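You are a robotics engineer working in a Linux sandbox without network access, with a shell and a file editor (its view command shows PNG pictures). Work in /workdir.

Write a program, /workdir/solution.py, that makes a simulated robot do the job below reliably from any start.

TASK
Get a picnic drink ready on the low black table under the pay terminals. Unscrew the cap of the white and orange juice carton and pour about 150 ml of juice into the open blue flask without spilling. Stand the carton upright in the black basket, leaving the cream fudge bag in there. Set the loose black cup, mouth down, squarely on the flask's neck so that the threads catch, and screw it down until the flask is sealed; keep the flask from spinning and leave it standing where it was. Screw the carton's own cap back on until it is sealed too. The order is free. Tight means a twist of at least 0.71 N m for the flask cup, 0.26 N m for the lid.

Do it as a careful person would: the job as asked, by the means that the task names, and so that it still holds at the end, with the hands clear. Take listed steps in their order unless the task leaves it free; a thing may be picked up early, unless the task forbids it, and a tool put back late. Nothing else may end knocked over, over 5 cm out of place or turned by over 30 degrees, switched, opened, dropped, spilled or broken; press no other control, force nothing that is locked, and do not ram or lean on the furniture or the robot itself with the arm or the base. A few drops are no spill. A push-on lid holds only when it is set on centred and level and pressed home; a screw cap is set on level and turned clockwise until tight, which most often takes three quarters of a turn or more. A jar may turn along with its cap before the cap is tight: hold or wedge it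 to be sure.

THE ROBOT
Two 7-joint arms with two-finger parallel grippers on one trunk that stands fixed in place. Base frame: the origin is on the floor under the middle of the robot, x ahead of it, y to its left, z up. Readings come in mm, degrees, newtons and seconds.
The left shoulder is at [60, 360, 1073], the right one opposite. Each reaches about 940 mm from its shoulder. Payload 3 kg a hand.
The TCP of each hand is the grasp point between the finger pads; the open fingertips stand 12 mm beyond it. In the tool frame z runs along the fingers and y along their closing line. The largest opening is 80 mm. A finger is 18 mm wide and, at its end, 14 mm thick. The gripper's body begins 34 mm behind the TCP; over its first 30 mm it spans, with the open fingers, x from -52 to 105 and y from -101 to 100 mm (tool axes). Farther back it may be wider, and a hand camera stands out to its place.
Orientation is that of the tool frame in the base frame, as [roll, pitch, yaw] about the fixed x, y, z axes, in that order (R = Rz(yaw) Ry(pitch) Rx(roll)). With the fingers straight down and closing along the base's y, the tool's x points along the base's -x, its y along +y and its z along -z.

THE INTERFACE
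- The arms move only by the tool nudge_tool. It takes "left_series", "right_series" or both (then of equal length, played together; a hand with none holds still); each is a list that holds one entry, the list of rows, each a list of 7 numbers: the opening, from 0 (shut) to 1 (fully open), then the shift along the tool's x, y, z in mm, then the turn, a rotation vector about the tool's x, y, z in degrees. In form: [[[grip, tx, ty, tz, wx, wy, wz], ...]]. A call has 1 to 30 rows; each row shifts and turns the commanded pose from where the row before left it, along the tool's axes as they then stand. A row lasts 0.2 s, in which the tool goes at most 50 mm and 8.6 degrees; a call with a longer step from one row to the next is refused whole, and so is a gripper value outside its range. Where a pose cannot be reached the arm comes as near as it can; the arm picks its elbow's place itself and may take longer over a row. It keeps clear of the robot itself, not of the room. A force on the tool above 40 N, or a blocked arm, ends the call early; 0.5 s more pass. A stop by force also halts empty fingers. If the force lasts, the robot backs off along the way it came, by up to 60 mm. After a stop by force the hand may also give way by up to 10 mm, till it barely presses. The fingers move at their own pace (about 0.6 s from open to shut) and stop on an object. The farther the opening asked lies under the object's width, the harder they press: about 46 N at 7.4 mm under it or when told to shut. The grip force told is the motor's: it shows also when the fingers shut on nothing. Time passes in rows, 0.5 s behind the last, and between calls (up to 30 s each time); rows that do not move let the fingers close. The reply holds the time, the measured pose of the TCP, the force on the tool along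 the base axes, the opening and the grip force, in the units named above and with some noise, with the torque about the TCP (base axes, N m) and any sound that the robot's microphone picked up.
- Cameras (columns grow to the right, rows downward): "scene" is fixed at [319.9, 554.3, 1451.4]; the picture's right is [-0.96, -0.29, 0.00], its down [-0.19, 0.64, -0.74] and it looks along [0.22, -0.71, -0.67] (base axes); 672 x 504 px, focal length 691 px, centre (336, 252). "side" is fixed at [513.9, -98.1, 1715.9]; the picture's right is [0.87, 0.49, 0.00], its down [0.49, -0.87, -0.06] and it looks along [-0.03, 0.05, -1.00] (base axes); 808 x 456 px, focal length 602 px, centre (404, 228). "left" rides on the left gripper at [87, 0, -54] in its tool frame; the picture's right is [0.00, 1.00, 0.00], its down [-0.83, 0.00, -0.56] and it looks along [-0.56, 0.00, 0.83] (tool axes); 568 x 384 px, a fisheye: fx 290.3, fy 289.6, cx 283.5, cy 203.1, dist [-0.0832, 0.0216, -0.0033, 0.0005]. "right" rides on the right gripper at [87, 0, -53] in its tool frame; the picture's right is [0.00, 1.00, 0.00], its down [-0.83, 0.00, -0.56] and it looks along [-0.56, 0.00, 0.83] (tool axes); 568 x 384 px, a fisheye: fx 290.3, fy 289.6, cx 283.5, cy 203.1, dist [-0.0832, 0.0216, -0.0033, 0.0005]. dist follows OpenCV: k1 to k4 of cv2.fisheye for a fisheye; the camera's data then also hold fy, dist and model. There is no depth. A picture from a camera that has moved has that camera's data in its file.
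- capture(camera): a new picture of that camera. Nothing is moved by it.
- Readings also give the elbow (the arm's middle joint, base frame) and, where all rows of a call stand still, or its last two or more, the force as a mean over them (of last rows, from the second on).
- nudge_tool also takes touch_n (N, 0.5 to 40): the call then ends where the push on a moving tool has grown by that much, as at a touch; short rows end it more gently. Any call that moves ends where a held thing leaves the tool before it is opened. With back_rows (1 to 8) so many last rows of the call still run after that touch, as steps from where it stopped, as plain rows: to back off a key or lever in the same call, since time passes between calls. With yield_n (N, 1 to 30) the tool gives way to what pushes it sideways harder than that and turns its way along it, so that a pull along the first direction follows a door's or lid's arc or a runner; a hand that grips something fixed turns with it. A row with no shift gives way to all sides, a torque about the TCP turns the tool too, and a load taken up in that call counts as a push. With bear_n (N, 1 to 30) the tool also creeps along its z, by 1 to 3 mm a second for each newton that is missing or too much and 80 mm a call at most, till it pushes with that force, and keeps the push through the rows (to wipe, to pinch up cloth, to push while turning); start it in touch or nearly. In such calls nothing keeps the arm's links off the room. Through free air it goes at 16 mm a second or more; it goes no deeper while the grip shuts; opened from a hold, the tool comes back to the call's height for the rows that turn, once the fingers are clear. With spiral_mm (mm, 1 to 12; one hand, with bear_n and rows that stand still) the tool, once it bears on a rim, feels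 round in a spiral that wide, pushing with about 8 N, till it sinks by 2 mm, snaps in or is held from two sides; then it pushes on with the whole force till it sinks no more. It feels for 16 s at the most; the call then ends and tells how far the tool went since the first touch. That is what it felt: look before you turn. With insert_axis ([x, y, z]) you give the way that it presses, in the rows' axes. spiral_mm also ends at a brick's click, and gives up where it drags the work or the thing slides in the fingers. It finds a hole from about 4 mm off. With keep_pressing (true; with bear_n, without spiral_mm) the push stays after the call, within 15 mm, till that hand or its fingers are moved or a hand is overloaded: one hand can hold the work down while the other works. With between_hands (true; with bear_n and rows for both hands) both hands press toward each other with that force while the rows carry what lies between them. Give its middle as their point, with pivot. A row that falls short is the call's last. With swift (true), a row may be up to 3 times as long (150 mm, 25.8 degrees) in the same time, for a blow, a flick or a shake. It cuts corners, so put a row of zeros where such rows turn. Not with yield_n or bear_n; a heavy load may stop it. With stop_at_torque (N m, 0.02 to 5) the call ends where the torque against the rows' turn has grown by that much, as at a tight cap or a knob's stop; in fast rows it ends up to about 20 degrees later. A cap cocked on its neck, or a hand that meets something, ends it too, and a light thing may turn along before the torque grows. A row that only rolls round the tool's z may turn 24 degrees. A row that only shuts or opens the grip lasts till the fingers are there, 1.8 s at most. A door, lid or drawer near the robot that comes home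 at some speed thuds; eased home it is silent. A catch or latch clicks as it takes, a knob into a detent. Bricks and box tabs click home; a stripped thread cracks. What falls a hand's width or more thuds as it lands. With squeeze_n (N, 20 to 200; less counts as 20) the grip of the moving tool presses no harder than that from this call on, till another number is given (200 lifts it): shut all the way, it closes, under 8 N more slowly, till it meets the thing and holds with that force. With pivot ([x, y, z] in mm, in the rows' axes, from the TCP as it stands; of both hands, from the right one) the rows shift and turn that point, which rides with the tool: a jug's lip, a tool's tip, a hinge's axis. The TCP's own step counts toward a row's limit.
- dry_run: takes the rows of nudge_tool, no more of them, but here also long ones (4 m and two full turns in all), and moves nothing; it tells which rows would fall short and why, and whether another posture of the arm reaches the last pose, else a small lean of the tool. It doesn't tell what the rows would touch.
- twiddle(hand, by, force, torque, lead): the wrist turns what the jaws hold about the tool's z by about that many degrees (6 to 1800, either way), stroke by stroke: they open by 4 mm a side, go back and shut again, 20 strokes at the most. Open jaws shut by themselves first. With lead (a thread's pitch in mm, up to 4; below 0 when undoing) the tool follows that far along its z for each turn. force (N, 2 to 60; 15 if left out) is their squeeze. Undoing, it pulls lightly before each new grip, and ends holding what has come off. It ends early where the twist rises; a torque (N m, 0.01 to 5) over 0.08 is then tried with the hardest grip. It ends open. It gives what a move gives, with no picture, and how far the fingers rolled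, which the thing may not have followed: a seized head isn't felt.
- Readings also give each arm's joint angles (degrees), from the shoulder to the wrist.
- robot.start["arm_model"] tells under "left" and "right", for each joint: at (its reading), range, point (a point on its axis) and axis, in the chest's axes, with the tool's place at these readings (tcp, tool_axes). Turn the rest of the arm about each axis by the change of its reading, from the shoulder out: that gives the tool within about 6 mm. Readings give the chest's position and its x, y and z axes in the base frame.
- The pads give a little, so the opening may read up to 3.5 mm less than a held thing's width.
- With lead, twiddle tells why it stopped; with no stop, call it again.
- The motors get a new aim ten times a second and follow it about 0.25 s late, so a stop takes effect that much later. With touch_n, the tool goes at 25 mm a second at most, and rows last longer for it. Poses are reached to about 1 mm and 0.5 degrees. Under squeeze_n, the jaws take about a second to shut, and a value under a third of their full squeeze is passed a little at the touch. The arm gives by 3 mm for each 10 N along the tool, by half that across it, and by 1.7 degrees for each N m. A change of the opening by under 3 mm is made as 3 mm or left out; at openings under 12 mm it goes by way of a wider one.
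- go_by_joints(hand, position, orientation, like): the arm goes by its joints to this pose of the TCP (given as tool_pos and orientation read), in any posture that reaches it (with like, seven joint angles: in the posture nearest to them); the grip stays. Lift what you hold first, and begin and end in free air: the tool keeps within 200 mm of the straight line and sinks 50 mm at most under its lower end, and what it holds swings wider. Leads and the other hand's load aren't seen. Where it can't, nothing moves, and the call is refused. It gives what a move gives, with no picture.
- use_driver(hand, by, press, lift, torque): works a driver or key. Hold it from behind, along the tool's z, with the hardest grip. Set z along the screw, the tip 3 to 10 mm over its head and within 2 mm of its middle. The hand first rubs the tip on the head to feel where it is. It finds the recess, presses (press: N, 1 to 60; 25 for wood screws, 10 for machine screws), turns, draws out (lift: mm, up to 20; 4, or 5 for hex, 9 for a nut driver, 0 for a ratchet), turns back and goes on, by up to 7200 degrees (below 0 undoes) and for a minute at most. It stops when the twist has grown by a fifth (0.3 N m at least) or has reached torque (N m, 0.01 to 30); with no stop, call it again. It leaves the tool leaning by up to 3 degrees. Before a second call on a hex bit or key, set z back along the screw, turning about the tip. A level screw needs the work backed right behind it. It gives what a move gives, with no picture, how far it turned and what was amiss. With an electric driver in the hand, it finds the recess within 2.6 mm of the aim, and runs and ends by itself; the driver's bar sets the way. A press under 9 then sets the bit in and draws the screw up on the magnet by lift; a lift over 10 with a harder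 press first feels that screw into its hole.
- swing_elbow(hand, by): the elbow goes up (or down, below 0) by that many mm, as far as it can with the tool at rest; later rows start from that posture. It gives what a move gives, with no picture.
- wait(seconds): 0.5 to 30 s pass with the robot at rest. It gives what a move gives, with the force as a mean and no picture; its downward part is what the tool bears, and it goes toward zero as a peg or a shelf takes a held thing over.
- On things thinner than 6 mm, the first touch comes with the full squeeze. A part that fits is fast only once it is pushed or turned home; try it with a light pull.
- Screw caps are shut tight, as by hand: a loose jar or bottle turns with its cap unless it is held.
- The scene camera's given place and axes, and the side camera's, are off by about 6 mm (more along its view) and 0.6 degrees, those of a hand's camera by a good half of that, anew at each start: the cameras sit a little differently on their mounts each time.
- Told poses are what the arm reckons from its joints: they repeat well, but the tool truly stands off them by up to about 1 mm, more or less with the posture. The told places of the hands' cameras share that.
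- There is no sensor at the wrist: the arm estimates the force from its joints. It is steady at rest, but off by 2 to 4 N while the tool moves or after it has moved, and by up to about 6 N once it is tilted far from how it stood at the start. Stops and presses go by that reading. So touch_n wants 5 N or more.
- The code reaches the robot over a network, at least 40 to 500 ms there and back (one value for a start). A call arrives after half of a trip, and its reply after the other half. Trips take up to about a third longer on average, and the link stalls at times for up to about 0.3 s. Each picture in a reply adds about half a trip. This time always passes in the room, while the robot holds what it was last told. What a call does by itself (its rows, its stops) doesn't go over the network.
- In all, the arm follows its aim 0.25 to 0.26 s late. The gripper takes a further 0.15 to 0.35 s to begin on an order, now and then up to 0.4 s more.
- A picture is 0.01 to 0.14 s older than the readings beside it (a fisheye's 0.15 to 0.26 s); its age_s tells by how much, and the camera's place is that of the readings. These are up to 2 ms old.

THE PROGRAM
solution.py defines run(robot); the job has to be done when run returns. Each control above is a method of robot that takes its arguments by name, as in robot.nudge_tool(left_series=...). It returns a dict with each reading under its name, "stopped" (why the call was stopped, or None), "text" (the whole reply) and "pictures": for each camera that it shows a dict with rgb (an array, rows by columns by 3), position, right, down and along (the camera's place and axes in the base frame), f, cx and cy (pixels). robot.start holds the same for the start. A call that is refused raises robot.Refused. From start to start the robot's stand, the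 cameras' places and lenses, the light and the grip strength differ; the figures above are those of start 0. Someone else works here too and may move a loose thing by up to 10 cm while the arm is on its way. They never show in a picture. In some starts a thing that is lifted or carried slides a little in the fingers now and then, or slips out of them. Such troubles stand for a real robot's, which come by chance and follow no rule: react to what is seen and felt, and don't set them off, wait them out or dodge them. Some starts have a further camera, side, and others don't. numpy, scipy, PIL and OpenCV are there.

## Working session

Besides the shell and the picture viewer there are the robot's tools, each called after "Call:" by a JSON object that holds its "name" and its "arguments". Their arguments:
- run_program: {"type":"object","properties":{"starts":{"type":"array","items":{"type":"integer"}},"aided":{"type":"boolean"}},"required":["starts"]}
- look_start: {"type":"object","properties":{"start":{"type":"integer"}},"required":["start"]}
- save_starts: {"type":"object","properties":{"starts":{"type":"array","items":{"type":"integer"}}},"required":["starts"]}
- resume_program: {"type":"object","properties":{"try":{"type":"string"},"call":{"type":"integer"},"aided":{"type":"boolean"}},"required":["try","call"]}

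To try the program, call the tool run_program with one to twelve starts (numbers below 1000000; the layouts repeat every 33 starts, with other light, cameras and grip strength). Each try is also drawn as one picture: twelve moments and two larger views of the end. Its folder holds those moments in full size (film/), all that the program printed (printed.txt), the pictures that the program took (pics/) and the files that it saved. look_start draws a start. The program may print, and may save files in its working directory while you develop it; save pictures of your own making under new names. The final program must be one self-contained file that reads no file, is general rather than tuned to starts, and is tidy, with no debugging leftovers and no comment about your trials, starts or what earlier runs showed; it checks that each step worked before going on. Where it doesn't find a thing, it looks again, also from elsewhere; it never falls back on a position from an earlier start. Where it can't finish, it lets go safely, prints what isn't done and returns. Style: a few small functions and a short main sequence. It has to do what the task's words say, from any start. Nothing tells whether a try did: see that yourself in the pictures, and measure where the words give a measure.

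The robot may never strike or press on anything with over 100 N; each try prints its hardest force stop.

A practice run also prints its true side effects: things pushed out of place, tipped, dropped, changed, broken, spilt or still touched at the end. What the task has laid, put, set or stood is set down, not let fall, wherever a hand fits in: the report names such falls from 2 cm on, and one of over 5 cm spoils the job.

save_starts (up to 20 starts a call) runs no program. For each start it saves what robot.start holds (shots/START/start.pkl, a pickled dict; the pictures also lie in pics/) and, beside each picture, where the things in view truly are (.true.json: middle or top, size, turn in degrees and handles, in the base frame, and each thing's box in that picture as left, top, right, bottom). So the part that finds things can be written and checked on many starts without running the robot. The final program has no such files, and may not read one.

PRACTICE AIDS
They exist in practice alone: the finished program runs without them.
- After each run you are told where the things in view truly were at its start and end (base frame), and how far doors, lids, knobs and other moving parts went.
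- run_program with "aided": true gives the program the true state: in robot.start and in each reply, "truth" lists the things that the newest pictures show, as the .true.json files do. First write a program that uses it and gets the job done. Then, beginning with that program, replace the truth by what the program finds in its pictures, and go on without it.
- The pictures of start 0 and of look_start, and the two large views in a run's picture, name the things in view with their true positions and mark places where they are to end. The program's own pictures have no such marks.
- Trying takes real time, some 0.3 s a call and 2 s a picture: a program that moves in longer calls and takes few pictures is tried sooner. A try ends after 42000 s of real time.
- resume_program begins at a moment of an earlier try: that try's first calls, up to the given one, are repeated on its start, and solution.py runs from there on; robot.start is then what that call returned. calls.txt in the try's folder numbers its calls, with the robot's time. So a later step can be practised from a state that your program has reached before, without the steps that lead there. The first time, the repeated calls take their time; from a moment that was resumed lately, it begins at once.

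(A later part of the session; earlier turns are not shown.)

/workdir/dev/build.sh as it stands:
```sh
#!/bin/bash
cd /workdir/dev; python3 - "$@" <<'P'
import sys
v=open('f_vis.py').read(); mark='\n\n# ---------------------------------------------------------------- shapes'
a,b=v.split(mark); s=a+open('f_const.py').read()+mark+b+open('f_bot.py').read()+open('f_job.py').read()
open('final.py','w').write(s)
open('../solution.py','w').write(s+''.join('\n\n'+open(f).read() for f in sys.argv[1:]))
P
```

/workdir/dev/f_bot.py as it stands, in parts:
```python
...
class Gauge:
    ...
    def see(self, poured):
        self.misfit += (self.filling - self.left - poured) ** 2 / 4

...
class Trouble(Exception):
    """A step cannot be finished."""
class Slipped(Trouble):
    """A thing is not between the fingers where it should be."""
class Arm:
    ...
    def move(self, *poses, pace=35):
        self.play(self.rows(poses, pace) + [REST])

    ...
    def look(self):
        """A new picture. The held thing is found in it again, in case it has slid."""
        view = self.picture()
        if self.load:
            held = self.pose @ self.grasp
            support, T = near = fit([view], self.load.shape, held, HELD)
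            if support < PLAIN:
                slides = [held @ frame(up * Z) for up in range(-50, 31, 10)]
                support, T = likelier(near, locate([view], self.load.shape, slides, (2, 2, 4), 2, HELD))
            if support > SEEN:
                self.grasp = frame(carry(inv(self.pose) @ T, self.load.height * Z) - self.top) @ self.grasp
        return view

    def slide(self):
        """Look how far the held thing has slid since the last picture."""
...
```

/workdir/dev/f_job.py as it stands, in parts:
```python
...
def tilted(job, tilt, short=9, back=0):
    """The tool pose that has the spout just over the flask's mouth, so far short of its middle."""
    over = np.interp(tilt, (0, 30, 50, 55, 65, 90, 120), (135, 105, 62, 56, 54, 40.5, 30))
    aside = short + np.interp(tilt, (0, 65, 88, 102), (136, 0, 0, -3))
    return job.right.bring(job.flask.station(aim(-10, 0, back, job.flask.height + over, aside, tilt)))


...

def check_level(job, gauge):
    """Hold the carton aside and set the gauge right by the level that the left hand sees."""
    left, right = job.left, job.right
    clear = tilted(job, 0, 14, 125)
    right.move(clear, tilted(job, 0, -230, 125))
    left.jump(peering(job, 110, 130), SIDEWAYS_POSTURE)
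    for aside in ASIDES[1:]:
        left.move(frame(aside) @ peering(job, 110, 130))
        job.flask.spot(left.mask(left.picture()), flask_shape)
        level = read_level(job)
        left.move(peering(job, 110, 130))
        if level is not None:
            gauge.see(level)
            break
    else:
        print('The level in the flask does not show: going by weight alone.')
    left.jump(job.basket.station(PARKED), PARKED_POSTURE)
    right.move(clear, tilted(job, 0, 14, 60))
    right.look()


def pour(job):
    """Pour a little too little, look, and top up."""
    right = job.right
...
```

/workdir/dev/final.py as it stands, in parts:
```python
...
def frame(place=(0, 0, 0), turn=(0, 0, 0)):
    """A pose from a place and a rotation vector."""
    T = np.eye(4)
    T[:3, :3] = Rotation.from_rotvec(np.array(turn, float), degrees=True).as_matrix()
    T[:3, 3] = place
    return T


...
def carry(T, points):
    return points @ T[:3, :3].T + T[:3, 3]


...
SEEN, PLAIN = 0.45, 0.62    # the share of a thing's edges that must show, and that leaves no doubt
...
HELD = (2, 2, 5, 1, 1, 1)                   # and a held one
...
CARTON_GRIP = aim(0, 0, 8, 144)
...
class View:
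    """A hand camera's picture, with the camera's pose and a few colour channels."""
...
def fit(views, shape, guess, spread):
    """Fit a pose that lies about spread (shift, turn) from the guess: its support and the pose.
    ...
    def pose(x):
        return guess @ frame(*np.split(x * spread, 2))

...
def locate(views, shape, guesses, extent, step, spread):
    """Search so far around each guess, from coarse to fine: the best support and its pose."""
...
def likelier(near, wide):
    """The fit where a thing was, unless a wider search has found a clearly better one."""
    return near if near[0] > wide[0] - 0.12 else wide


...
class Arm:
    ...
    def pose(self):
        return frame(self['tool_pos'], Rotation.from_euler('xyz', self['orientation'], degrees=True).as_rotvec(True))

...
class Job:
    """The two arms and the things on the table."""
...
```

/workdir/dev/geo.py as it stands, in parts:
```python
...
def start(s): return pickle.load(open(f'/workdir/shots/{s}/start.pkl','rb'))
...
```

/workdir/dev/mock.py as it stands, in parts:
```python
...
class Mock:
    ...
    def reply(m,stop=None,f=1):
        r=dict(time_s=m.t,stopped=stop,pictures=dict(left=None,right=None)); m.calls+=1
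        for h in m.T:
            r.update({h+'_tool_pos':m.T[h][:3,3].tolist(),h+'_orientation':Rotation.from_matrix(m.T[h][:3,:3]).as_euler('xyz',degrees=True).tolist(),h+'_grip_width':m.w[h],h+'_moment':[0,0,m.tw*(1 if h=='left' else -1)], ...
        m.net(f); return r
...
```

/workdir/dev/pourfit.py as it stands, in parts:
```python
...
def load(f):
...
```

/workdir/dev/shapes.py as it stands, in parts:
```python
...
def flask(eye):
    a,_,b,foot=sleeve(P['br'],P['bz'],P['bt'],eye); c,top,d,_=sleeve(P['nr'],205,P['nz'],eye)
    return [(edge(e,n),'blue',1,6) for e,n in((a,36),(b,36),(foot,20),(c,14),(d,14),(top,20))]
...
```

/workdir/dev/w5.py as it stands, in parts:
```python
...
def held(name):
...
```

View /workdir/dev/n1.png

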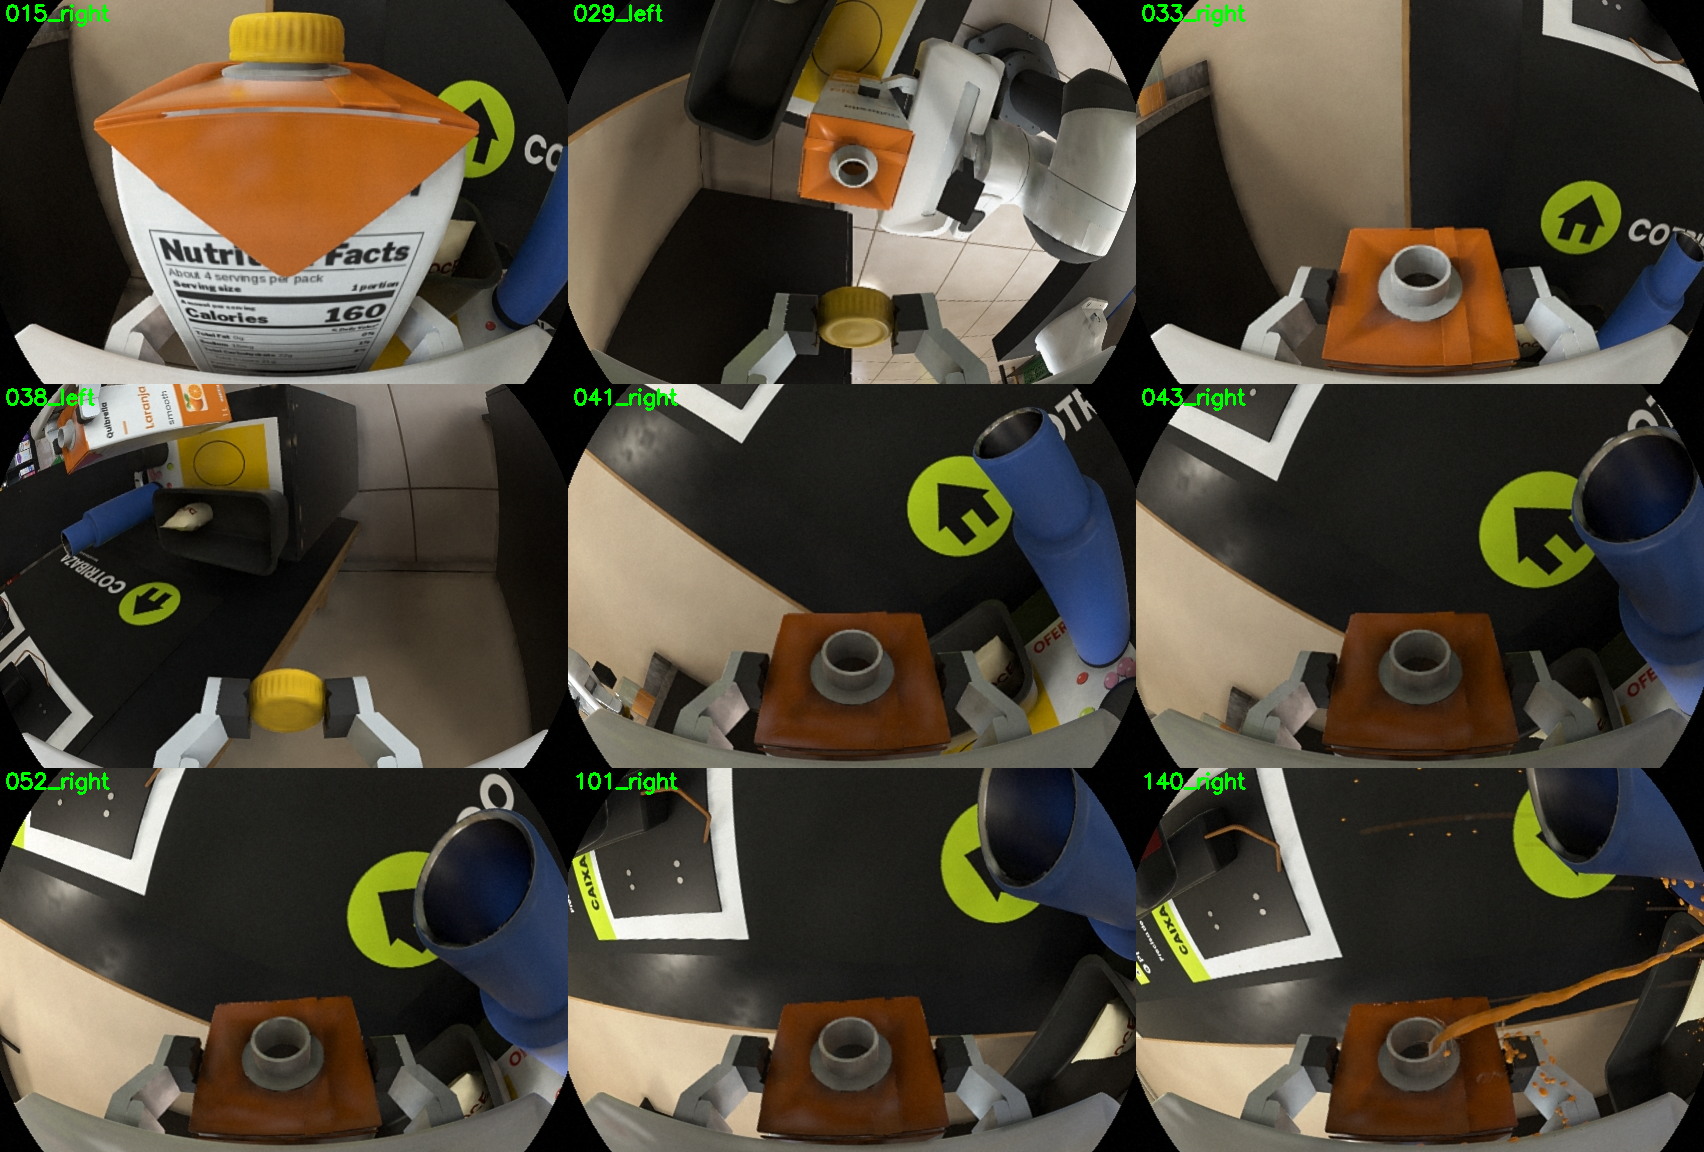

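```bash
cd /workdir/dev; ls; cat x_log.py; cat l1.py | head -60; cat ../runs/022_start210/pics/033_right.json; ls ../runs | tr '\n' ' '; nproc
```

```text
build.sh
bundle.pkl
bundle.py
c1.py
cal.py
data.py
draw.py
draw2.py
ds.py
e1.py
e2.py
e3.py
e4.py
e5.py
e6.py
e7.py
e8.py
e9.py
e9_solution.py
end015.png
ev.py
ev2.py
f_bot.py
f_const.py
f_job.py
f_vis.py
final.py
g1.py
g2.py
g3.py
g4.py
g5.py
geo.py
j1.py
k1.py
kin.py
l1.py
l2.py
l3.py
l4.py
l5.py
l6.py
lg.sh
lib.py
m1.png
m2.png
m3.png
m4.png
m5.py
mk.sh
mm.py
mock.py
mont.py
n1.png
o1.txt
o2.txt
old
onset.png
peer017.png
peer018.png
peer018b.png
pm.py
pour015.png
pour015b.png
pourfit.py
poursim.py
pp.py
pq.py
pr.py
r12.py
s1.py
s10.py
s11.py
s12.py
s13.py
s2.py
s3.py
s4.py
s5.py
s6.py
s7.py
s8.py
s9.py
shapes.py
sim.py
summ.py
t1.py
t2.py
t3.py
t4.py
t5.py
t6.py
tune.py
v1.py
v2.py
v3.py
v4.py
v5.py
v6.py
v7.py
v8.py
vis.py
w1.py
w2.py
w3.py
w4.py
w5.py
w6.py
w7.py
x_cal.py
x_dry.py
x_dump.py
x_log.py
x_look.py
x_redump.py
x_weigh.py
# ---- development logging
import time as _time, pickle as _pickle, traceback as _tb, json as _json, sys as _sys
_log = open('log.txt', 'w'); _t0 = _time.time(); _state = dict(n=0, truth={}, pic=0, shots=[], job=None)
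def _p(*a):
    print(*[np.round(x, 1).tolist() if isinstance(x, np.ndarray) else round(float(x), 2) if isinstance(x, (float, np.floating)) else x for x in a], file=_log, flush=True)
_call = Arm.call
def _logged_call(self, control, **k):
    _state['n'] += 1
    short = {a: (len(b[0]) if 'series' in a else np.round(b).tolist() if isinstance(b, list) else b) for a, b in k.items()}
    try:
        return _call(self, control, **k)
    except Exception as e:
        _p('   EXC', type(e).__name__, str(e)[:400]); raise
    finally:
        r = self.readings
        _p('#%d' % _state['n'], 't=%.1f' % r['time_s'], 'w=%.0f' % (_time.time() - _t0), self.side[0], control, short, '->', self['tool_pos'], 'tilt', self.tilt, 'gw', self['grip_width'], 'gf', self['grip_force'], 'F', self['contact_force'], 'Mz', float(r['left_moment'][2]), float(r['right_moment'][2]), 'STOP ' + r['stopped'] if r.get('stopped') else '')
        if control != 'capture' and 'heard' in r.get('text', ''): _p('   HEARD', r['text'].split('heard')[1][:60].replace('\n', ' | '))
        if control in ('twiddle',) or 'spiral_mm' in k or r.get('stopped'): _p('   TEXT', r['text'].split('time_s')[0][:500].replace('\n', ' | '), '...', r['text'][-300:].replace('\n', ' | '))
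        if control == 'capture':
            pic = r['pictures'][self.side]; _state['shots'].append(dict(n=_state['n'], side=self.side, pic={a: b for a, b in pic.items() if a != 'rgb'}, mend=self.mend, pose=self.pose, truth=r.get('truth')))
            cv2.imwrite('c%03d_%s.png' % (_state['n'], self.side), pic['rgb'][..., ::-1]); _pickle.dump(_state['shots'], open('shots.pkl', 'wb'))
            _p('      T', '; '.join('%s %s yaw %s tilt %s z %s' % (t['name'], t.get('centre', t.get('top')), t.get('yaw'), t.get('tilt'), t.get('foot_top_z')) for t in r.get('truth') or [] if 'key' not in t['name'] and 'terminal' not in t['name']))
        if _time.time() - _t0 > 4 * 3600: raise SystemExit('wall clock')
Arm.call = _logged_call
_locate = locate
def locate(views, shape, guesses, extent, step, spread):
    s, T = _locate(views, shape, guesses, extent, step, spread)
    _p('   locate', getattr(shape, '__name__', ''), len(guesses), 'support', s, 'foot', T[:3, 3], 'yaw', heading(T[:3, 0]), 'z', (T[:3, 2] * 100), 'moved', norm(T[:3, 3] - guesses[len(guesses) // 2][:3, 3]))
    return s, T
_fit = fit
def fit(views, shape, guess, spread):
    s, T = _fit(views, shape, guess, spread)
    if _sys._getframe(1).f_code.co_name == 'look': _p('   track', getattr(shape, '__name__', ''), 'support', s, 'foot', T[:3, 3], 'moved', (T - guess)[:3, 3], 'z', (T[:3, 2] * 100))
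    return s, T
_weigh = Gauge.weigh
def _logged_weigh(self, time, force):
    _weigh(self, time, force); w = np.exp(self.misfit.min() - self.misfit)
    _p('   WEIGH', time, self.tilt, force / JUICE_WEIGHT, 'poured', self.poured(time), 'V0', np.average(self.filling, weights=w), 'q', np.average(self.flow(self.left, self.tilt), weights=w))
Gauge.weigh = _logged_weigh
_tip = Gauge.tip
def _logged_tip(self, time, tilt):
    _tip(self, time, tilt); _p('   TIP' if tilt != FIRST_TILT else '   BACK', time, tilt)
Gauge.tip = _logged_tip
_meter = meter_out
def meter_out(job, gauge, goal):
    _meter(job, gauge, goal); v = gauge.poured(job.right.time); _p('   POURED', v); print('gauge %.0f' % v, end='; ')
_level = read_level
def read_level(job):
    v = _level(job); _p('   LEVEL', v, job.flask.pose[:3, 3]); print('level', v and round(v), end='; '); return v
_turn = turn_cup
def turn_cup(job):
    v = _turn(job); _p('   TURNED', v); print('turned %.0f' % v); return v
def _wrap(step):
    def f(job):
        _p('== STEP', step.__name__)
        try: step(job)
        except Exception: _p(_tb.format_exc()); raise
    return f
STEPS = tuple((_wrap(s), n) for s, n in STEPS)
import pickle,cv2,numpy as np,sys
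from final import *
from scipy.optimize import least_squares
np.set_printoptions(precision=2,suppress=True,linewidth=200)
def shot(run,n):
    d='../runs/'+run
    s=[s for s in pickle.load(open(d+'/shots.pkl','rb')) if s['n']==n][0]
    p=dict(s['pic'],rgb=cv2.imread(d+'/c%03d_%s.png'%(n,s['side']))[...,::-1].copy()); v=View(p,s['mend']); v.rgb=p['rgb']; v.s=s; return v
def unproj(v,px):
    q=(px-v.centre)/v.focal; r=norm(q,axis=-1); k=v.dist; t=r.copy()
    for i in range(10): a=t*t; t=r/(1+a*(k[0]+a*(k[1]+a*(k[2]+a*k[3]))))
    d=np.c_[q/r[:,None]*np.sin(t)[:,None],np.cos(t)]; return d@v.pose[:3,:3].T
def disc(v,ch,c0,r0,gamma=1,sign=1):
    f=(v.rgb/255.)**gamma; r,g,b=cv2.split(f.astype(np.float32)); v.channel['t']=dict(r=r,rb=r-b,l=r+g+b)[ch]*sign
    a=np.radians(np.arange(0,360,2)); n=np.c_[np.cos(a),np.sin(a)]; c=np.array(c0,float)
    for reach in(9,4,3):
        o=np.arange(-reach,reach+.01,.25); P=c+n[:,None]*(r0+o)[:,None]; val=v.sample('t',P,.7); st=val[:,4:]-val[:,:-4]; oo=o[2:-2]
        i=st.argmax(1); w=np.maximum(st-.5*st.max(1,keepdims=True),0)*(abs(oo-oo[i][:,None])<2); off=(w*oo).sum(1)/(w.sum(1)+1e-9); E=c+n*(r0+off)[:,None]
        x=least_squares(lambda x:norm(E-x[:2],axis=1)-x[2],[*c,r0],loss='cauchy',f_scale=.3); c,r0=x.x[:2],x.x[2]
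    d=unproj(v,E); q=d[:,:2]/-d[:,2:]
    y=least_squares(lambda x:(norm(q-x[:2],axis=1)-x[2])*290,[*q.mean(0),.1],loss='cauchy',f_scale=.3)
    return y.x,r0,np.median(abs(y.fun))
if __name__=='__main__':
  for ch,gm in(('r',1),('rb',1),('r',2.2),('rb',2.2)):
    print(ch,gm)
    for run,L in(('018_start100',((149,287,203,30),(151,290,201,34))),('018_start102',((109,285,203,31),(111,286,204,35),(113,289,189,40),(115,288,175,38),(117,288,203,38)))):
        A=[]
        for n,*c,r in L:
            v=shot(run,n); y,rp,res=disc(v,ch,c,r,gm); A.append((v.pose[2,3]-555,1/y[2]))
            print('  ',run,n,'cam z %.1f rpx %.2f res %.2f  z(R=30) %.1f'%(v.pose[2,3]-555,rp,res,v.pose[2,3]-555-30/y[2]),v.pose[:2,3]+y[:2]*30/y[2])
        A=np.array(A); p=np.polyfit(A[:,1],A[:,0],1); print('   R,z',p,A[:,0]-np.polyval(p,A[:,1]))
    v=shot('017_start102',50); y,rp,res=disc(v,'l',(281,204),31,gm,-1); print('  empty cam z %.1f rpx %.2f z(30) %.1f'%(v.pose[2,3]-555,rp,v.pose[2,3]-555-30/y[2]),1/y[2])
{"position": [507.8, 81.0, 942.6], "right": [-0.0028, -1.0, 0.0031], "down": [-0.5656, -0.001, -0.8247], "along": [0.8247, -0.004, -0.5656], "f": 290.3, "cx": 283.5, "cy": 203.1, "fy": 289.6, "dist": [-0.0832, 0.0216, -0.0033, 0.0005], "model": "fisheye", "age_s": 0.177}003_start0 004_start1 005_start0 006_start0 007_start0 008_start0 009_start0 010_start3 010_start4 011_start10 011_start11 011_start12 011_start13 011_start14 011_start15 011_start16 011_start5 011_start6 011_start7 011_start8 011_start9 012_start17 012_start18 012_start19 012_start20 012_start21 012_start22 012_start23 012_start24 012_start25 012_start26 012_start27 012_start28 013_start18 013_start20 013_start21 013_start23 013_start24 013_start25 013_start26 013_start27 013_start28 013_start29 013_start30 013_start31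 014_start23 014_start24 014_start25 014_start27 014_start31 015_start100 015_start101 015_start102 015_start103 015_start104 015_start105 015_start106 015_start107 015_start108 015_start109 015_start110 015_start111 016_start100 016_start101 016_start102 016_start103 016_start104 016_start105 016_start106 016_start107 016_start108 016_start109 016_start110 016_start111 017_start102 018_start100 018_start102 019_start100 019_start101 019_start102 019_start103 019_start104 019_start105 019_start106 019_start107 019_start108 019_start109 019_start110 019_start111 020_start107 021_start107 022_start200 022_start201 022_start202 022_start203 022_start204 022_start205 022_start206 022_start207 022_start208 022_start209 022_start210 022_start211 2
```

View /workdir/runs/022_start203/film.png

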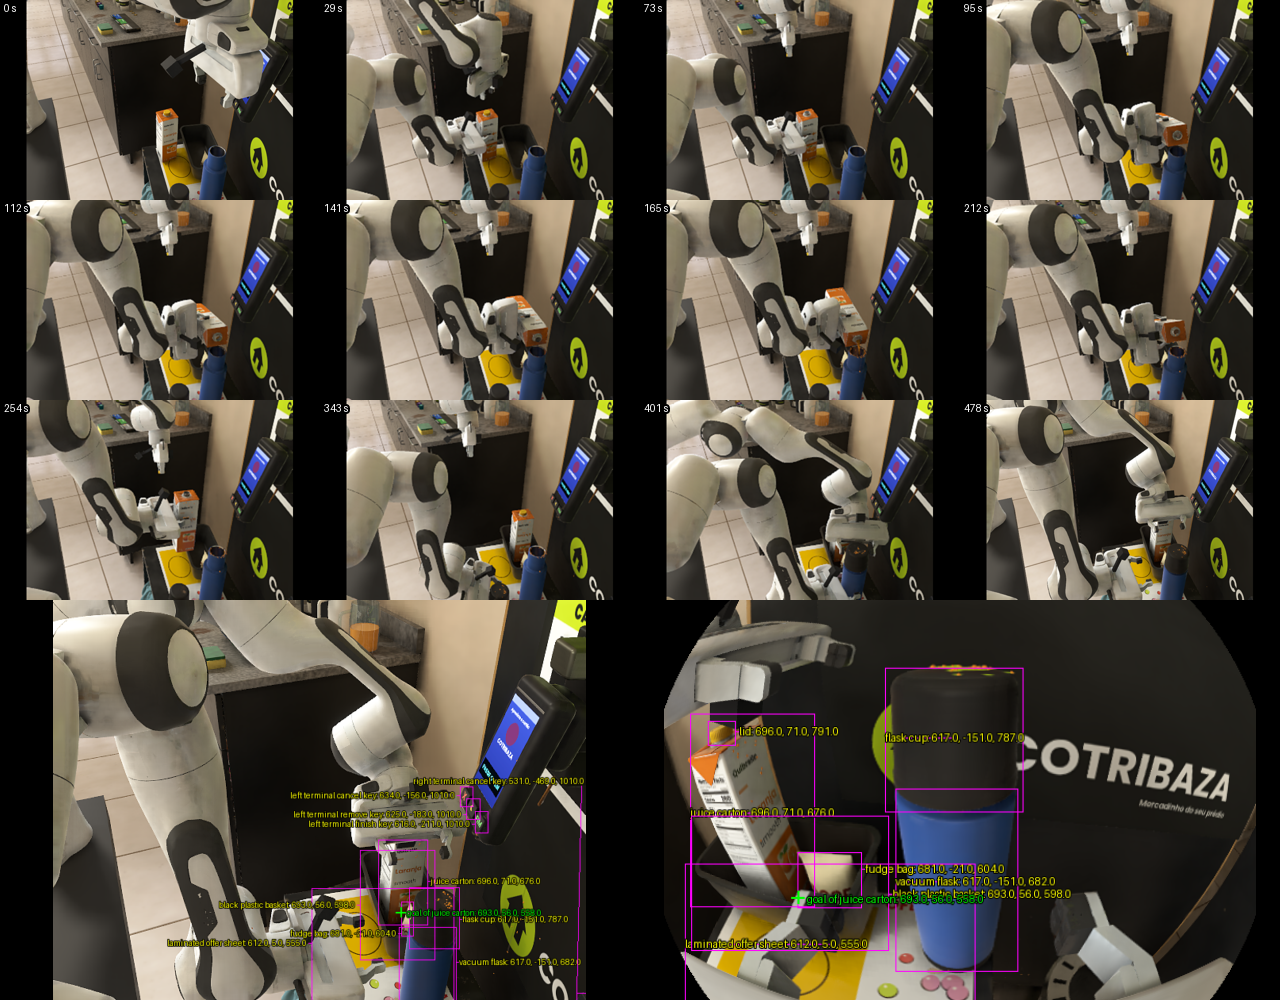

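```bash
cd /workdir/runs/022_start203; awk '{d=$2-p; p=$2; printf "%s:%s(%.1f) ", $1, substr($4,1,5), d}' calls.txt; echo; ls pics/*.png | sed 's/pics.//' | tr '\n' ' '
```

```text
1:nudge(2.6) 2:nudge(1.9) 3:captu(0.2) 4:captu(0.4) 5:go_by(9.8) 6:nudge(2.4) 7:captu(0.2) 8:nudge(1.9) 9:captu(0.2) 10:nudge(2.5) 11:nudge(2.3) 12:captu(0.3) 13:nudge(1.6) 14:go_by(2.3) 15:nudge(1.1) 16:captu(0.2) 17:nudge(1.8) 18:captu(0.2) 19:nudge(2.1) 20:nudge(1.4) 21:twidd(30.4) 22:nudge(1.9) 23:captu(0.2) 24:go_by(4.9) 25:nudge(2.5) 26:captu(0.2) 27:nudge(1.9) 28:nudge(1.1) 29:nudge(1.6) 30:captu(0.2) 31:nudge(4.0) 32:captu(0.2) 33:nudge(2.3) 34:captu(0.2) 35:wait(1.5) 36:wait(1.2) 37:wait(1.2) 38:wait(1.2) 39:wait(1.2) 40:nudge(1.6) 41:captu(0.2) 42:wait(1.5) 43:wait(1.2) 44:wait(1.2) 45:wait(1.2) 46:wait(1.3) 47:nudge(1.3) 48:captu(0.2) 49:wait(1.5) 50:wait(1.2) 51:wait(1.2) 52:wait(1.3) 53:wait(1.3) 54:nudge(1.3) 55:captu(0.2) 56:wait(1.5) 57:wait(1.2) 58:wait(1.2) 59:wait(1.3) 60:wait(1.2) 61:nudge(1.2) 62:captu(0.2) 63:wait(1.4) 64:wait(1.3) 65:wait(1.2) 66:wait(1.2) 67:wait(1.3) 68:nudge(1.2) 69:captu(0.2) 70:wait(1.4) 71:wait(1.3) 72:wait(1.2) 73:wait(1.2) 74:wait(1.3) 75:nudge(1.2) 76:captu(0.2) 77:wait(1.4) 78:wait(1.3) 79:wait(1.2) 80:wait(1.2) 81:wait(1.2) 82:nudge(1.2) 83:captu(0.2) 84:wait(1.4) 85:wait(1.2) 86:wait(1.2) 87:wait(1.3) 88:wait(1.2) 89:nudge(1.2) 90:captu(0.2) 91:wait(1.6) 92:wait(1.2) 93:wait(1.2) 94:wait(1.2) 95:wait(1.3) 96:nudge(1.1) 97:captu(0.3) 98:wait(1.4) 99:wait(1.3) 100:wait(1.2) 101:wait(1.3) 102:wait(1.2) 103:nudge(1.1) 104:captu(0.2) 105:wait(1.4) 106:wait(1.3) 107:wait(1.2) 108:wait(1.3) 109:wait(1.2) 110:wait(1.3) 111:nudge(6.6) 112:nudge(3.2) 113:go_by(3.7) 114:nudge(1.1) 115:captu(0.2) 116:nudge(2.1) 117:captu(0.3) 118:nudge(1.4) 119:captu(0.3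) 120:nudge(1.9) 121:go_by(3.8) 122:nudge(2.8) 123:captu(0.2) 124:nudge(1.8) 125:nudge(1.6) 126:captu(0.2) 127:nudge(4.0) 128:captu(0.3) 129:nudge(2.2) 130:captu(0.2) 131:wait(1.4) 132:wait(1.3) 133:wait(1.2) 134:wait(1.3) 135:wait(1.1) 136:nudge(3.8) 137:captu(0.2) 138:wait(1.4) 139:nudge(6.2) 140:nudge(3.2) 141:go_by(3.8) 142:nudge(1.1) 143:captu(0.3) 144:nudge(2.0) 145:captu(0.2) 146:nudge(1.5) 147:captu(0.2) 148:nudge(1.9) 149:go_by(3.8) 150:nudge(2.7) 151:captu(0.3) 152:nudge(1.2) 153:captu(0.2) 154:nudge(2.2) 155:captu(0.2) 156:nudge(2.2) 157:nudge(1.9) 158:captu(0.3) 159:nudge(6.8) 160:nudge(6.8) 161:nudge(4.6) 162:nudge(1.3) 163:nudge(1.2) 164:nudge(1.8) 165:go_by(2.0) 166:nudge(1.1) 167:captu(0.2) 168:nudge(2.0) 169:captu(0.2) 170:nudge(1.8) 171:captu(0.3) 172:nudge(1.2) 173:captu(0.2) 174:nudge(2.6) 175:nudge(5.1) 176:twidd(28.2) 177:nudge(0.9) 178:nudge(2.0) 179:captu(0.2) 180:nudge(1.4) 181:nudge(1.8) 182:go_by(2.5) 183:nudge(2.3) 184:captu(0.2) 185:nudge(1.8) 186:captu(0.3) 187:nudge(1.9) 188:nudge(2.0) 189:nudge(2.9) 190:captu(0.2) 191:nudge(1.2) 192:captu(0.2) 193:nudge(1.5) 194:captu(0.2) 195:nudge(2.0) 196:captu(0.2) 197:nudge(1.9) 198:captu(0.3) 199:nudge(1.2) 200:nudge(6.7) 201:nudge(2.0) 202:nudge(1.3) 203:nudge(1.8) 204:nudge(1.9) 205:captu(0.2) 206:nudge(1.9) 207:captu(0.2) 208:nudge(2.6) 209:nudge(1.8) 210:nudge(1.6) 211:go_by(2.9) 212:nudge(1.1) 213:captu(0.2) 214:nudge(2.2) 215:captu(0.2) 216:nudge(2.3) 217:nudge(1.6) 218:nudge(3.2) 219:nudge(1.3) 220:nudge(2.3) 221:nudge(1.9) 222:nudge(3.1) 223:nudge(1.8) 224:nudge(2.3) 225:nudge(1.8) 226:nudge(3.2) 227:nudge(1.3) 228:nudge(2.3) 229:nudge(1.8) 230:nudge(3.2) 231:nudge(1.1) 232:nudge(2.3) 233:nudge(1.9) 234:nudge(3.2) 235:nudge(1.3) 236:nudge(2.4) 237:nudge(1.7) 238:nudge(3.1) 239:nudge(1.3) 240:nudge(2.3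) 241:nudge(1.9) 242:nudge(3.1) 243:nudge(2.0) 244:nudge(2.3) 245:nudge(1.9) 246:nudge(3.4) 247:nudge(1.3) 248:nudge(2.4) 249:nudge(1.9) 250:nudge(1.2) 251:nudge(0.9) 252:nudge(1.0) 253:nudge(0.9) 254:nudge(0.9) 255:nudge(1.0) 256:nudge(0.9) 257:nudge(0.9) 258:nudge(1.0) 259:nudge(1.0) 260:nudge(0.9) 261:nudge(0.9) 262:nudge(1.0) 263:nudge(0.9) 264:nudge(1.1) 265:nudge(1.9) 266:nudge(1.2) 267:nudge(2.9) 
000_left.png 000_right.png 000_scene.png 000_side.png 003_left.png 004_right.png 009_right.png 011_right.png 015_right.png 020_left.png 022_left.png 029_left.png 033_right.png 038_left.png 041_right.png 043_right.png 052_right.png 060_right.png 068_right.png 077_right.png 085_right.png 093_right.png 101_right.png 109_right.png 117_right.png 125_right.png 137_left.png 140_left.png 142_left.png 147_right.png 150_left.png 152_right.png 154_right.png 162_right.png 169_left.png 171_left.png 174_left.png 178_right.png 180_left.png 182_left.png 186_right.png 196_left.png 198_left.png 201_left.png 203_left.png 210_right.png 215_right.png 217_right.png 222_right.png 224_right.png 226_right.png 228_right.png 230_right.png 238_right.png 240_right.png 247_left.png 249_left.png 
```

Call:
{"name": "save_starts", "arguments": {"starts": [200,201,202,203,204,205,206,207,208,209,210,211]}}

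```text
shots/200: start.pkl, pics/000_scene.true.json, pics/000_right.true.json, pics/000_left.true.json, pics/000_side.true.json
shots/201: start.pkl, pics/000_scene.true.json, pics/000_right.true.json, pics/000_left.true.json, pics/000_side.true.json
shots/202: start.pkl, pics/000_scene.true.json, pics/000_right.true.json, pics/000_left.true.json, pics/000_side.true.json
shots/203: start.pkl, pics/000_scene.true.json, pics/000_right.true.json, pics/000_left.true.json, pics/000_side.true.json
shots/204: start.pkl, pics/000_scene.true.json, pics/000_right.true.json, pics/000_left.true.json, pics/000_side.true.json
shots/205: start.pkl, pics/000_scene.true.json, pics/000_right.true.json, pics/000_left.true.json, pics/000_side.true.json
shots/206: start.pkl, pics/000_scene.true.json, pics/000_right.true.json, pics/000_left.true.json, pics/000_side.true.json
shots/207: start.pkl, pics/000_scene.true.json, pics/000_right.true.json, pics/000_left.true.json, pics/000_side.true.json
shots/208: start.pkl, pics/000_scene.true.json, pics/000_right.true.json, pics/000_left.true.json, pics/000_side.true.json
shots/209: start.pkl, pics/000_scene.true.json, pics/000_right.true.json, pics/000_left.true.json, pics/000_side.true.json
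shots/210: start.pkl, pics/000_scene.true.json, pics/000_right.true.json, pics/000_left.true.json, pics/000_side.true.json
shots/211: start.pkl, pics/000_scene.true.json, pics/000_right.true.json, pics/000_left.true.json, pics/000_side.true.json
```

```bash
cd /workdir; ls shots | tr '\n' ' '; echo; for s in carton_shape lid_shape cup_shape; do echo $s; grep -h "track $s" runs/01[3469]_*/log.txt | awk '{print $4}' | sort -n | awk '{a[NR]=$1} END{print NR, a[1],a[2],a[3],a[4],a[5],a[6],a[8],a[10],a[15],a[20], "median", a[int(NR/2)]}'; done; grep -l "Once more" runs/*/printed.txt | while read f; do echo $f $(grep "Once more" $f); done
```

```text
0 1 10 11 12 13 14 15 16 17 18 19 2 20 200 201 202 203 204 205 206 207 208 209 21 210 211 22 23 24 25 26 27 28 29 3 30 31 32 4 5 6 7 8 9 
carton_shape
1236 0.05 0.05 0.07 0.11 0.11 0.12 0.16 0.16 0.51 0.53 median 0.66
lid_shape
170 0.57 0.58 0.6 0.6 0.62 0.63 0.65 0.67 0.68 0.7 median 0.9
cup_shape
41 0.6 0.62 0.64 0.65 0.65 0.67 0.7 0.71 0.76 0.79 median 0.79
runs/012_start28/printed.txt Once more: the cup slipped out of the fingers.
runs/013_start21/printed.txt Once more: the cup slipped out of the fingers.
runs/013_start26/printed.txt Once more: the cup slipped out of the fingers.
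runs/013_start30/printed.txt Once more: the carton slid in the fingers.
runs/013_start31/printed.txt Once more: the carton slid in the fingers.
runs/015_start109/printed.txt Once more: the carton slid in the fingers.
runs/016_start101/printed.txt Once more: the carton slipped out of the fingers.
runs/018_start100/printed.txt Once more: the carton slid in the fingers.
runs/022_start205/printed.txt Once more: the carton slid in the fingers.
runs/022_start206/printed.txt Once more: the carton slid in the fingers.
```

```bash
cd /workdir; grep -A1 "track carton_shape support 0.[0-4]" runs/01[3469]_*/log.txt | cut -c1-200; grep -h "track carton_shape" runs/01[3469]_*/log.txt | awk '{print int($4*50)/50}' | sort -n | uniq -c | tr '\n' ' '
cat > dev/h1.py <<'P'
import pickle,json,glob,sys,cv2,numpy as np
from final import *
import final
np.set_printoptions(precision=1,suppress=True,linewidth=200)
def pic(f):
    p=json.load(open(f[:-4]+'.json')); p['rgb']=cv2.imread(f)[...,::-1].copy(); return p
class R:
    def __init__(s,start): s.start=start
def arms(st):
    s=pickle.load(open(f'../shots/{st}/start.pkl','rb')); job=Job(R(s))
    for a in (job.left,job.right): a.mount=inv(a.pose)@View(s['pictures'][a.side]).pose
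    return job
def put(a,f):
    p=pic(f); T=View(p).pose@inv(a.mount); u,_,v=np.linalg.svd(T[:3,:3])
    a.readings[a.side+'_tool_pos']=T[:3,3]; a.readings[a.side+'_orientation']=Rotation.from_matrix(u@v).as_euler('xyz',degrees=True)
    v=View(p,a.mend); v.rgb=p['rgb']; return v
if __name__=='__main__':
  for st in sys.argv[2:]:
    job=arms(st); a=job.right; g=inv(CARTON_GRIP); out=[]
    for f in sorted(glob.glob(f'../runs/{sys.argv[1]}_start{st}/pics/*_right.png'))[4:]:
        v=put(a,f); held=a.pose@g
        n=fit([v],carton_shape,held,HELD)
        w=locate([v],carton_shape,[held@frame(u*Z) for u in range(-90,31,10)],(2,2,4),2,HELD)
        s,T=likelier(n,w)
        top=lambda T:carry(inv(a.pose)@T,233*Z)
        out.append('%s %.2f/%.2f %.0f/%.0f'%(f[-13:-10],n[0],w[0],top(n[1])[0],top(w[1])[0]))
        if s>SEEN: g=frame(top(T)-top(held))@g
        if a.pose[2,2]<-.3: break
    print(st,' | '.join(out),flush=True)
P
cd dev; time python3 -W ignore h1.py 022 210 205 206
```

```text
runs/013_start21/log.txt:   track carton_shape support 0.07 foot [660.9, 34.1, 786.1] moved [0.6, 1.6, -0.8] z [-15.8, -93.8, 30.8]
runs/013_start21/log.txt-   locate carton_shape 9 support 0.66 foot [660.9, 36.4, 784.3] yaw -9.45 z [-15.6, -93.6, 31.4] moved 5.59
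--
runs/013_start26/log.txt:   track carton_shape support 0.16 foot [588.9, 147.2, 719.1] moved [0.2, 0.4, -0.8] z [-12.9, -75.3, 64.6]
runs/013_start26/log.txt-   locate carton_shape 9 support 0.81 foot [589.3, 151.7, 714.9] yaw -9.86 z [-12.7, -75.2, 64.7] moved 3.06
--
runs/013_start30/log.txt:   track carton_shape support 0.05 foot [569.5, 129.5, 710.6] moved [-0.2, -0.2, 0.5] z [0.4, -0.5, 100.0]
runs/013_start30/log.txt-   locate carton_shape 9 support 0.88 foot [570.5, 130.1, 666.0] yaw 0.3 z [-0.1, -0.4, 100.0] moved 34.07
--
runs/013_start30/log.txt:   track carton_shape support 0.12 foot [659.9, 73.0, 729.7] moved [0.7, 1.5, -1.6] z [-13.9, -80.7, 57.3]
runs/013_start30/log.txt-   locate carton_shape 9 support 0.71 foot [659.8, 74.7, 728.9] yaw -9.65 z [-13.7, -80.8, 57.3] moved 5.94
--
runs/013_start31/log.txt:   track carton_shape support 0.05 foot [567.9, 129.7, 710.8] moved [-0.6, -0.1, 0.6] z [-0.4, 0.0, 100.0]
runs/013_start31/log.txt-   locate carton_shape 9 support 0.69 foot [566.6, 130.1, 670.3] yaw 1.14 z [0.2, -0.0, 100.0] moved 29.96
--
runs/013_start31/log.txt:   track carton_shape support 0.16 foot [590.9, 91.6, 718.6] moved [0.8, 1.0, -1.1] z [-13.1, -75.2, 64.6]
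runs/013_start31/log.txt-   locate carton_shape 9 support 0.6 foot [591.5, 93.5, 717.6] yaw -9.75 z [-13.3, -75.3, 64.4] moved 6.36
--
runs/016_start106/log.txt:   track carton_shape support 0.16 foot [586.0, 141.3, 719.9] moved [0.1, -0.1, -0.2] z [-13.1, -75.1, 64.7]
runs/016_start106/log.txt-   locate carton_shape 9 support 0.78 foot [586.0, 145.8, 715.4] yaw -9.6 z [-12.6, -75.0, 65.0] moved 3.8
--
runs/016_start108/log.txt:   track carton_shape support 0.11 foot [579.1, 25.8, 731.5] moved [0.1, -0.2, -0.5] z [-13.9, -81.3, 56.6]
runs/016_start108/log.txt-   locate carton_shape 9 support 0.68 foot [580.5, 32.1, 726.2] yaw -9.78 z [-14.2, -80.9, 57.0] moved 2.05
--
runs/019_start101/log.txt:   track carton_shape support 0.13 foot [587.3, 87.9, 719.8] moved [0.1, -0.1, -0.1] z [-13.1, -75.5, 64.3]
runs/019_start101/log.txt-   locate carton_shape 9 support 0.68 foot [587.9, 92.7, 714.7] yaw -9.28 z [-13.0, -75.1, 64.7] moved 3.22
--
runs/019_start106/log.txt:   track carton_shape support 0.11 foot [662.1, 120.2, 730.9] moved [0.4, 0.4, -0.5] z [-13.9, -80.7, 57.4]
runs/019_start106/log.txt-   locate carton_shape 9 support 0.79 foot [663.5, 124.4, 726.7] yaw 169.98 z [-14.3, -80.2, 58.0] moved 3.7
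--
runs/019_start108/log.txt:   track carton_shape support 0.16 foot [584.6, -39.0, 707.7] moved [0.2, -0.4, -1.1] z [1.4, 0.4, 100.0]
runs/019_start108/log.txt-   locate carton_shape 9 support 0.72 foot [585.2, -40.2, 698.0] yaw -9.81 z [0.9, 1.1, 100.0] moved 1.94
      2 0.04       1 0.06       2 0.1       2 0.12       4 0.16       6 0.5       4 0.52      10 0.54      37 0.56      43 0.58     151 0.6     171 0.62     173 0.64     150 0.66     126 0.68     104 0.7      72 0.72      41 0.74      47 0.76      31 0.78      25 0.8      21 0.82       9 0.84       2 0.86       2 0.88 210 015 0.77/0.79 88/89 | 033 0.04/0.72 90/13 | 041 0.64/0.64 12/12 | 043 0.55/0.56 12/12 | 052 0.35/0.38 10/10 | 060 0.36/0.37 10/10 | 068 0.29/0.39 10/10 | 077 0.31/0.38 10/10 | 085 0.34/0.39 10/10 | 093 0.30/0.33 10/10 | 101 0.33/0.35 10/10 | 109 0.31/0.33 10/10 | 117 0.31/0.34 10/10 | 125 0.37/0.32 10/10 | 133 0.27/0.30 10/10 | 140 0.24/0.27 10/10 | 171 0.78/0.78 8/8 | 177 0.41/0.39 3/3 | 179 0.45/0.45 3/3 | 187 0.38/0.40 3/3
205 014 0.81/0.81 88/88 | 032 0.07/0.78 89/48 | 043 0.00/0.32 49/-48 | 045 0.13/0.35 48/7 | 049 0.11/0.35 48/68 | 051 0.13/0.36 49/68 | 058 0.10/0.78 50/83 | 061 0.78/0.78 83/83 | 069 0.74/0.74 83/83 | 077 0.76/0.76 83/83 | 085 0.74/0.74 83/83 | 092 0.74/0.74 83/83 | 100 0.75/0.75 83/83 | 108 0.74/0.74 83/83 | 116 0.72/0.72 83/83 | 124 0.70/0.70 83/83 | 131 0.64/0.64 82/82 | 139 0.68/0.68 83/83 | 164 0.20/0.85 80/78 | 170 0.78/0.78 78/78 | 172 0.17/0.84 78/65 | 174 0.80/0.80 65/65 | 182 0.67/0.67 65/65 | 199 0.16/0.78 65/59 | 207 0.78/0.80 58/58 | 230 0.10/0.62 59/91 | 235 0.04/0.02 92/15
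206 015 0.39/0.76 88/88 | 033 0.01/0.69 87/42 | 044 0.00/0.32 42/-52 | 046 0.00/0.36 42/9 | 050 0.05/0.34 41/58 | 052 0.05/0.35 42/58 | 060 0.02/0.29 42/58 | 062 0.05/0.29 42/58 | 070 0.05/0.28 42/58 | 078 0.05/0.29 41/58 | 086 0.05/0.28 42/58 | 094 0.02/0.26 41/59 | 102 0.02/0.27 41/60 | 110 0.02/0.27 42/59 | 118 0.02/0.28 41/60 | 126 0.02/0.27 41/59 | 133 0.02/0.26 41/59 | 141 0.02/0.26 41/60 | 164 0.05/0.30 40/41 | 170 0.28/0.29 38/40 | 172 0.29/0.29 38/37 | 195 0.28/0.29 39/42 | 202 0.30/0.31 39/42 | 227 0.01/0.32 41/65 | 232 0.00/0.03 42/32
real	0m8.396s
user	0m8.417s
sys	0m0.084s
```

```bash
cd /workdir/dev; python3 - <<'P'
def sub(f,a,b):
    s=open(f).read(); assert s.count(a)==1,(f,a); open(f,'w').write(s.replace(a,b))
sub('f_bot.py',"for up in range(-50, 31, 10)]","for up in range(-90, 31, 10)]")
sub('f_bot.py',"""self.load.height * Z) - self.top) @ self.grasp
""","""self.load.height * Z) - self.top) @ self.grasp
            elif near[0] < SEEN / 2:
                raise Slipped(f'the {self.load.name} does not show between the fingers')
""")
sub('f_job.py','''def check_level(job, gauge):
    """Hold the carton aside and set the gauge right by the level that the left hand sees."""
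''','''def check_level(job):
    """Hold the carton aside and let the left hand look how many millilitres are in the flask."""
''')
sub('f_job.py','''            gauge.see(level)
            break
    else:
        print('The level in the flask does not show: going by weight alone.')
''','''            break
''')
sub('f_job.py','''    right.move(clear, tilted(job, 0, 14, 60))
    right.look()
''','''    right.move(clear, tilted(job, 0, 14, 60))
    right.look()
    if level is None:
        raise Trouble('no juice shows in the flask')
    return level
''')
sub('f_job.py',"        check_level(job, gauge)\n","        gauge.see(check_level(job))\n")
P
./build.sh; cat x_redump.py; cat pq.py; python3 pq.py 022 200 201 202 203 204 205 206 207 208 209 211 211; ls *022*
```

```text
def run(robot):
    r = Arm.__new__(Arm); r.robot, r.side, r.readings, r.opening, r.load = robot, 'right', dict(robot.start), 80, None
    y = min((-95, -145, -195), key=lambda y: abs(y + 9 - r.pose[1, 3])); F = frame((619, y, 555))
    r.reach(F @ aim(-5, 0, 75, 135), F @ aim(-5, 0, 7, 135), pace=10); r.grip(0, squeeze_n=200)
    r.move(F @ aim(-5, 0, 7, 225), F @ aim(-5, 0, 60, 245))
    r.move(*(F @ aim(-5, 0, 60, 245, 0, a) for a in -np.r_[np.arange(6, 80, 6), np.arange(80, 100, .5), np.arange(100, 163, 4)])); print(r.tilt)
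    r.call('wait', seconds=8)
import sys,cv2,glob,os,numpy as np
run=sys.argv[1]; rows=[]
for s in sys.argv[2:]:
    d=f'/workdir/runs/{run}_start{s}'
    L=[l.split() for l in open(d+'/calls.txt') if l[0].isdigit()]
    last=max(int(l[0]) for l in L if l[3]=='wait')
    c=[f for f in sorted(glob.glob(d+'/pics/*_right.png')) if int(os.path.basename(f)[:3])<=last+1][-6:]
    ims=[]
    for f in c:
        im=cv2.imread(f)[0:210,250:560]; im=np.clip(im*1.4,0,255).astype(np.uint8); cv2.putText(im,f'{s}:{os.path.basename(f)[:3]}/{last}',(5,200),0,.6,(255,0,0),2); ims.append(im)
    rows.append(np.hstack(ims))
cv2.imwrite(f'pour{run}.png',np.vstack(rows))
ims=[]
for s in sys.argv[2:]:
    im=cv2.imread(f'/workdir/runs/{run}_start{s}/film.png')[600:,660:1260].copy(); cv2.putText(im,s,(5,390),0,.9,(0,255,255),2); ims.append(im)
cv2.imwrite(f'end{run}.png',np.vstack([np.hstack(ims[i:i+3]) for i in range(0,12,3)]))
end022.png
pour022.png
```

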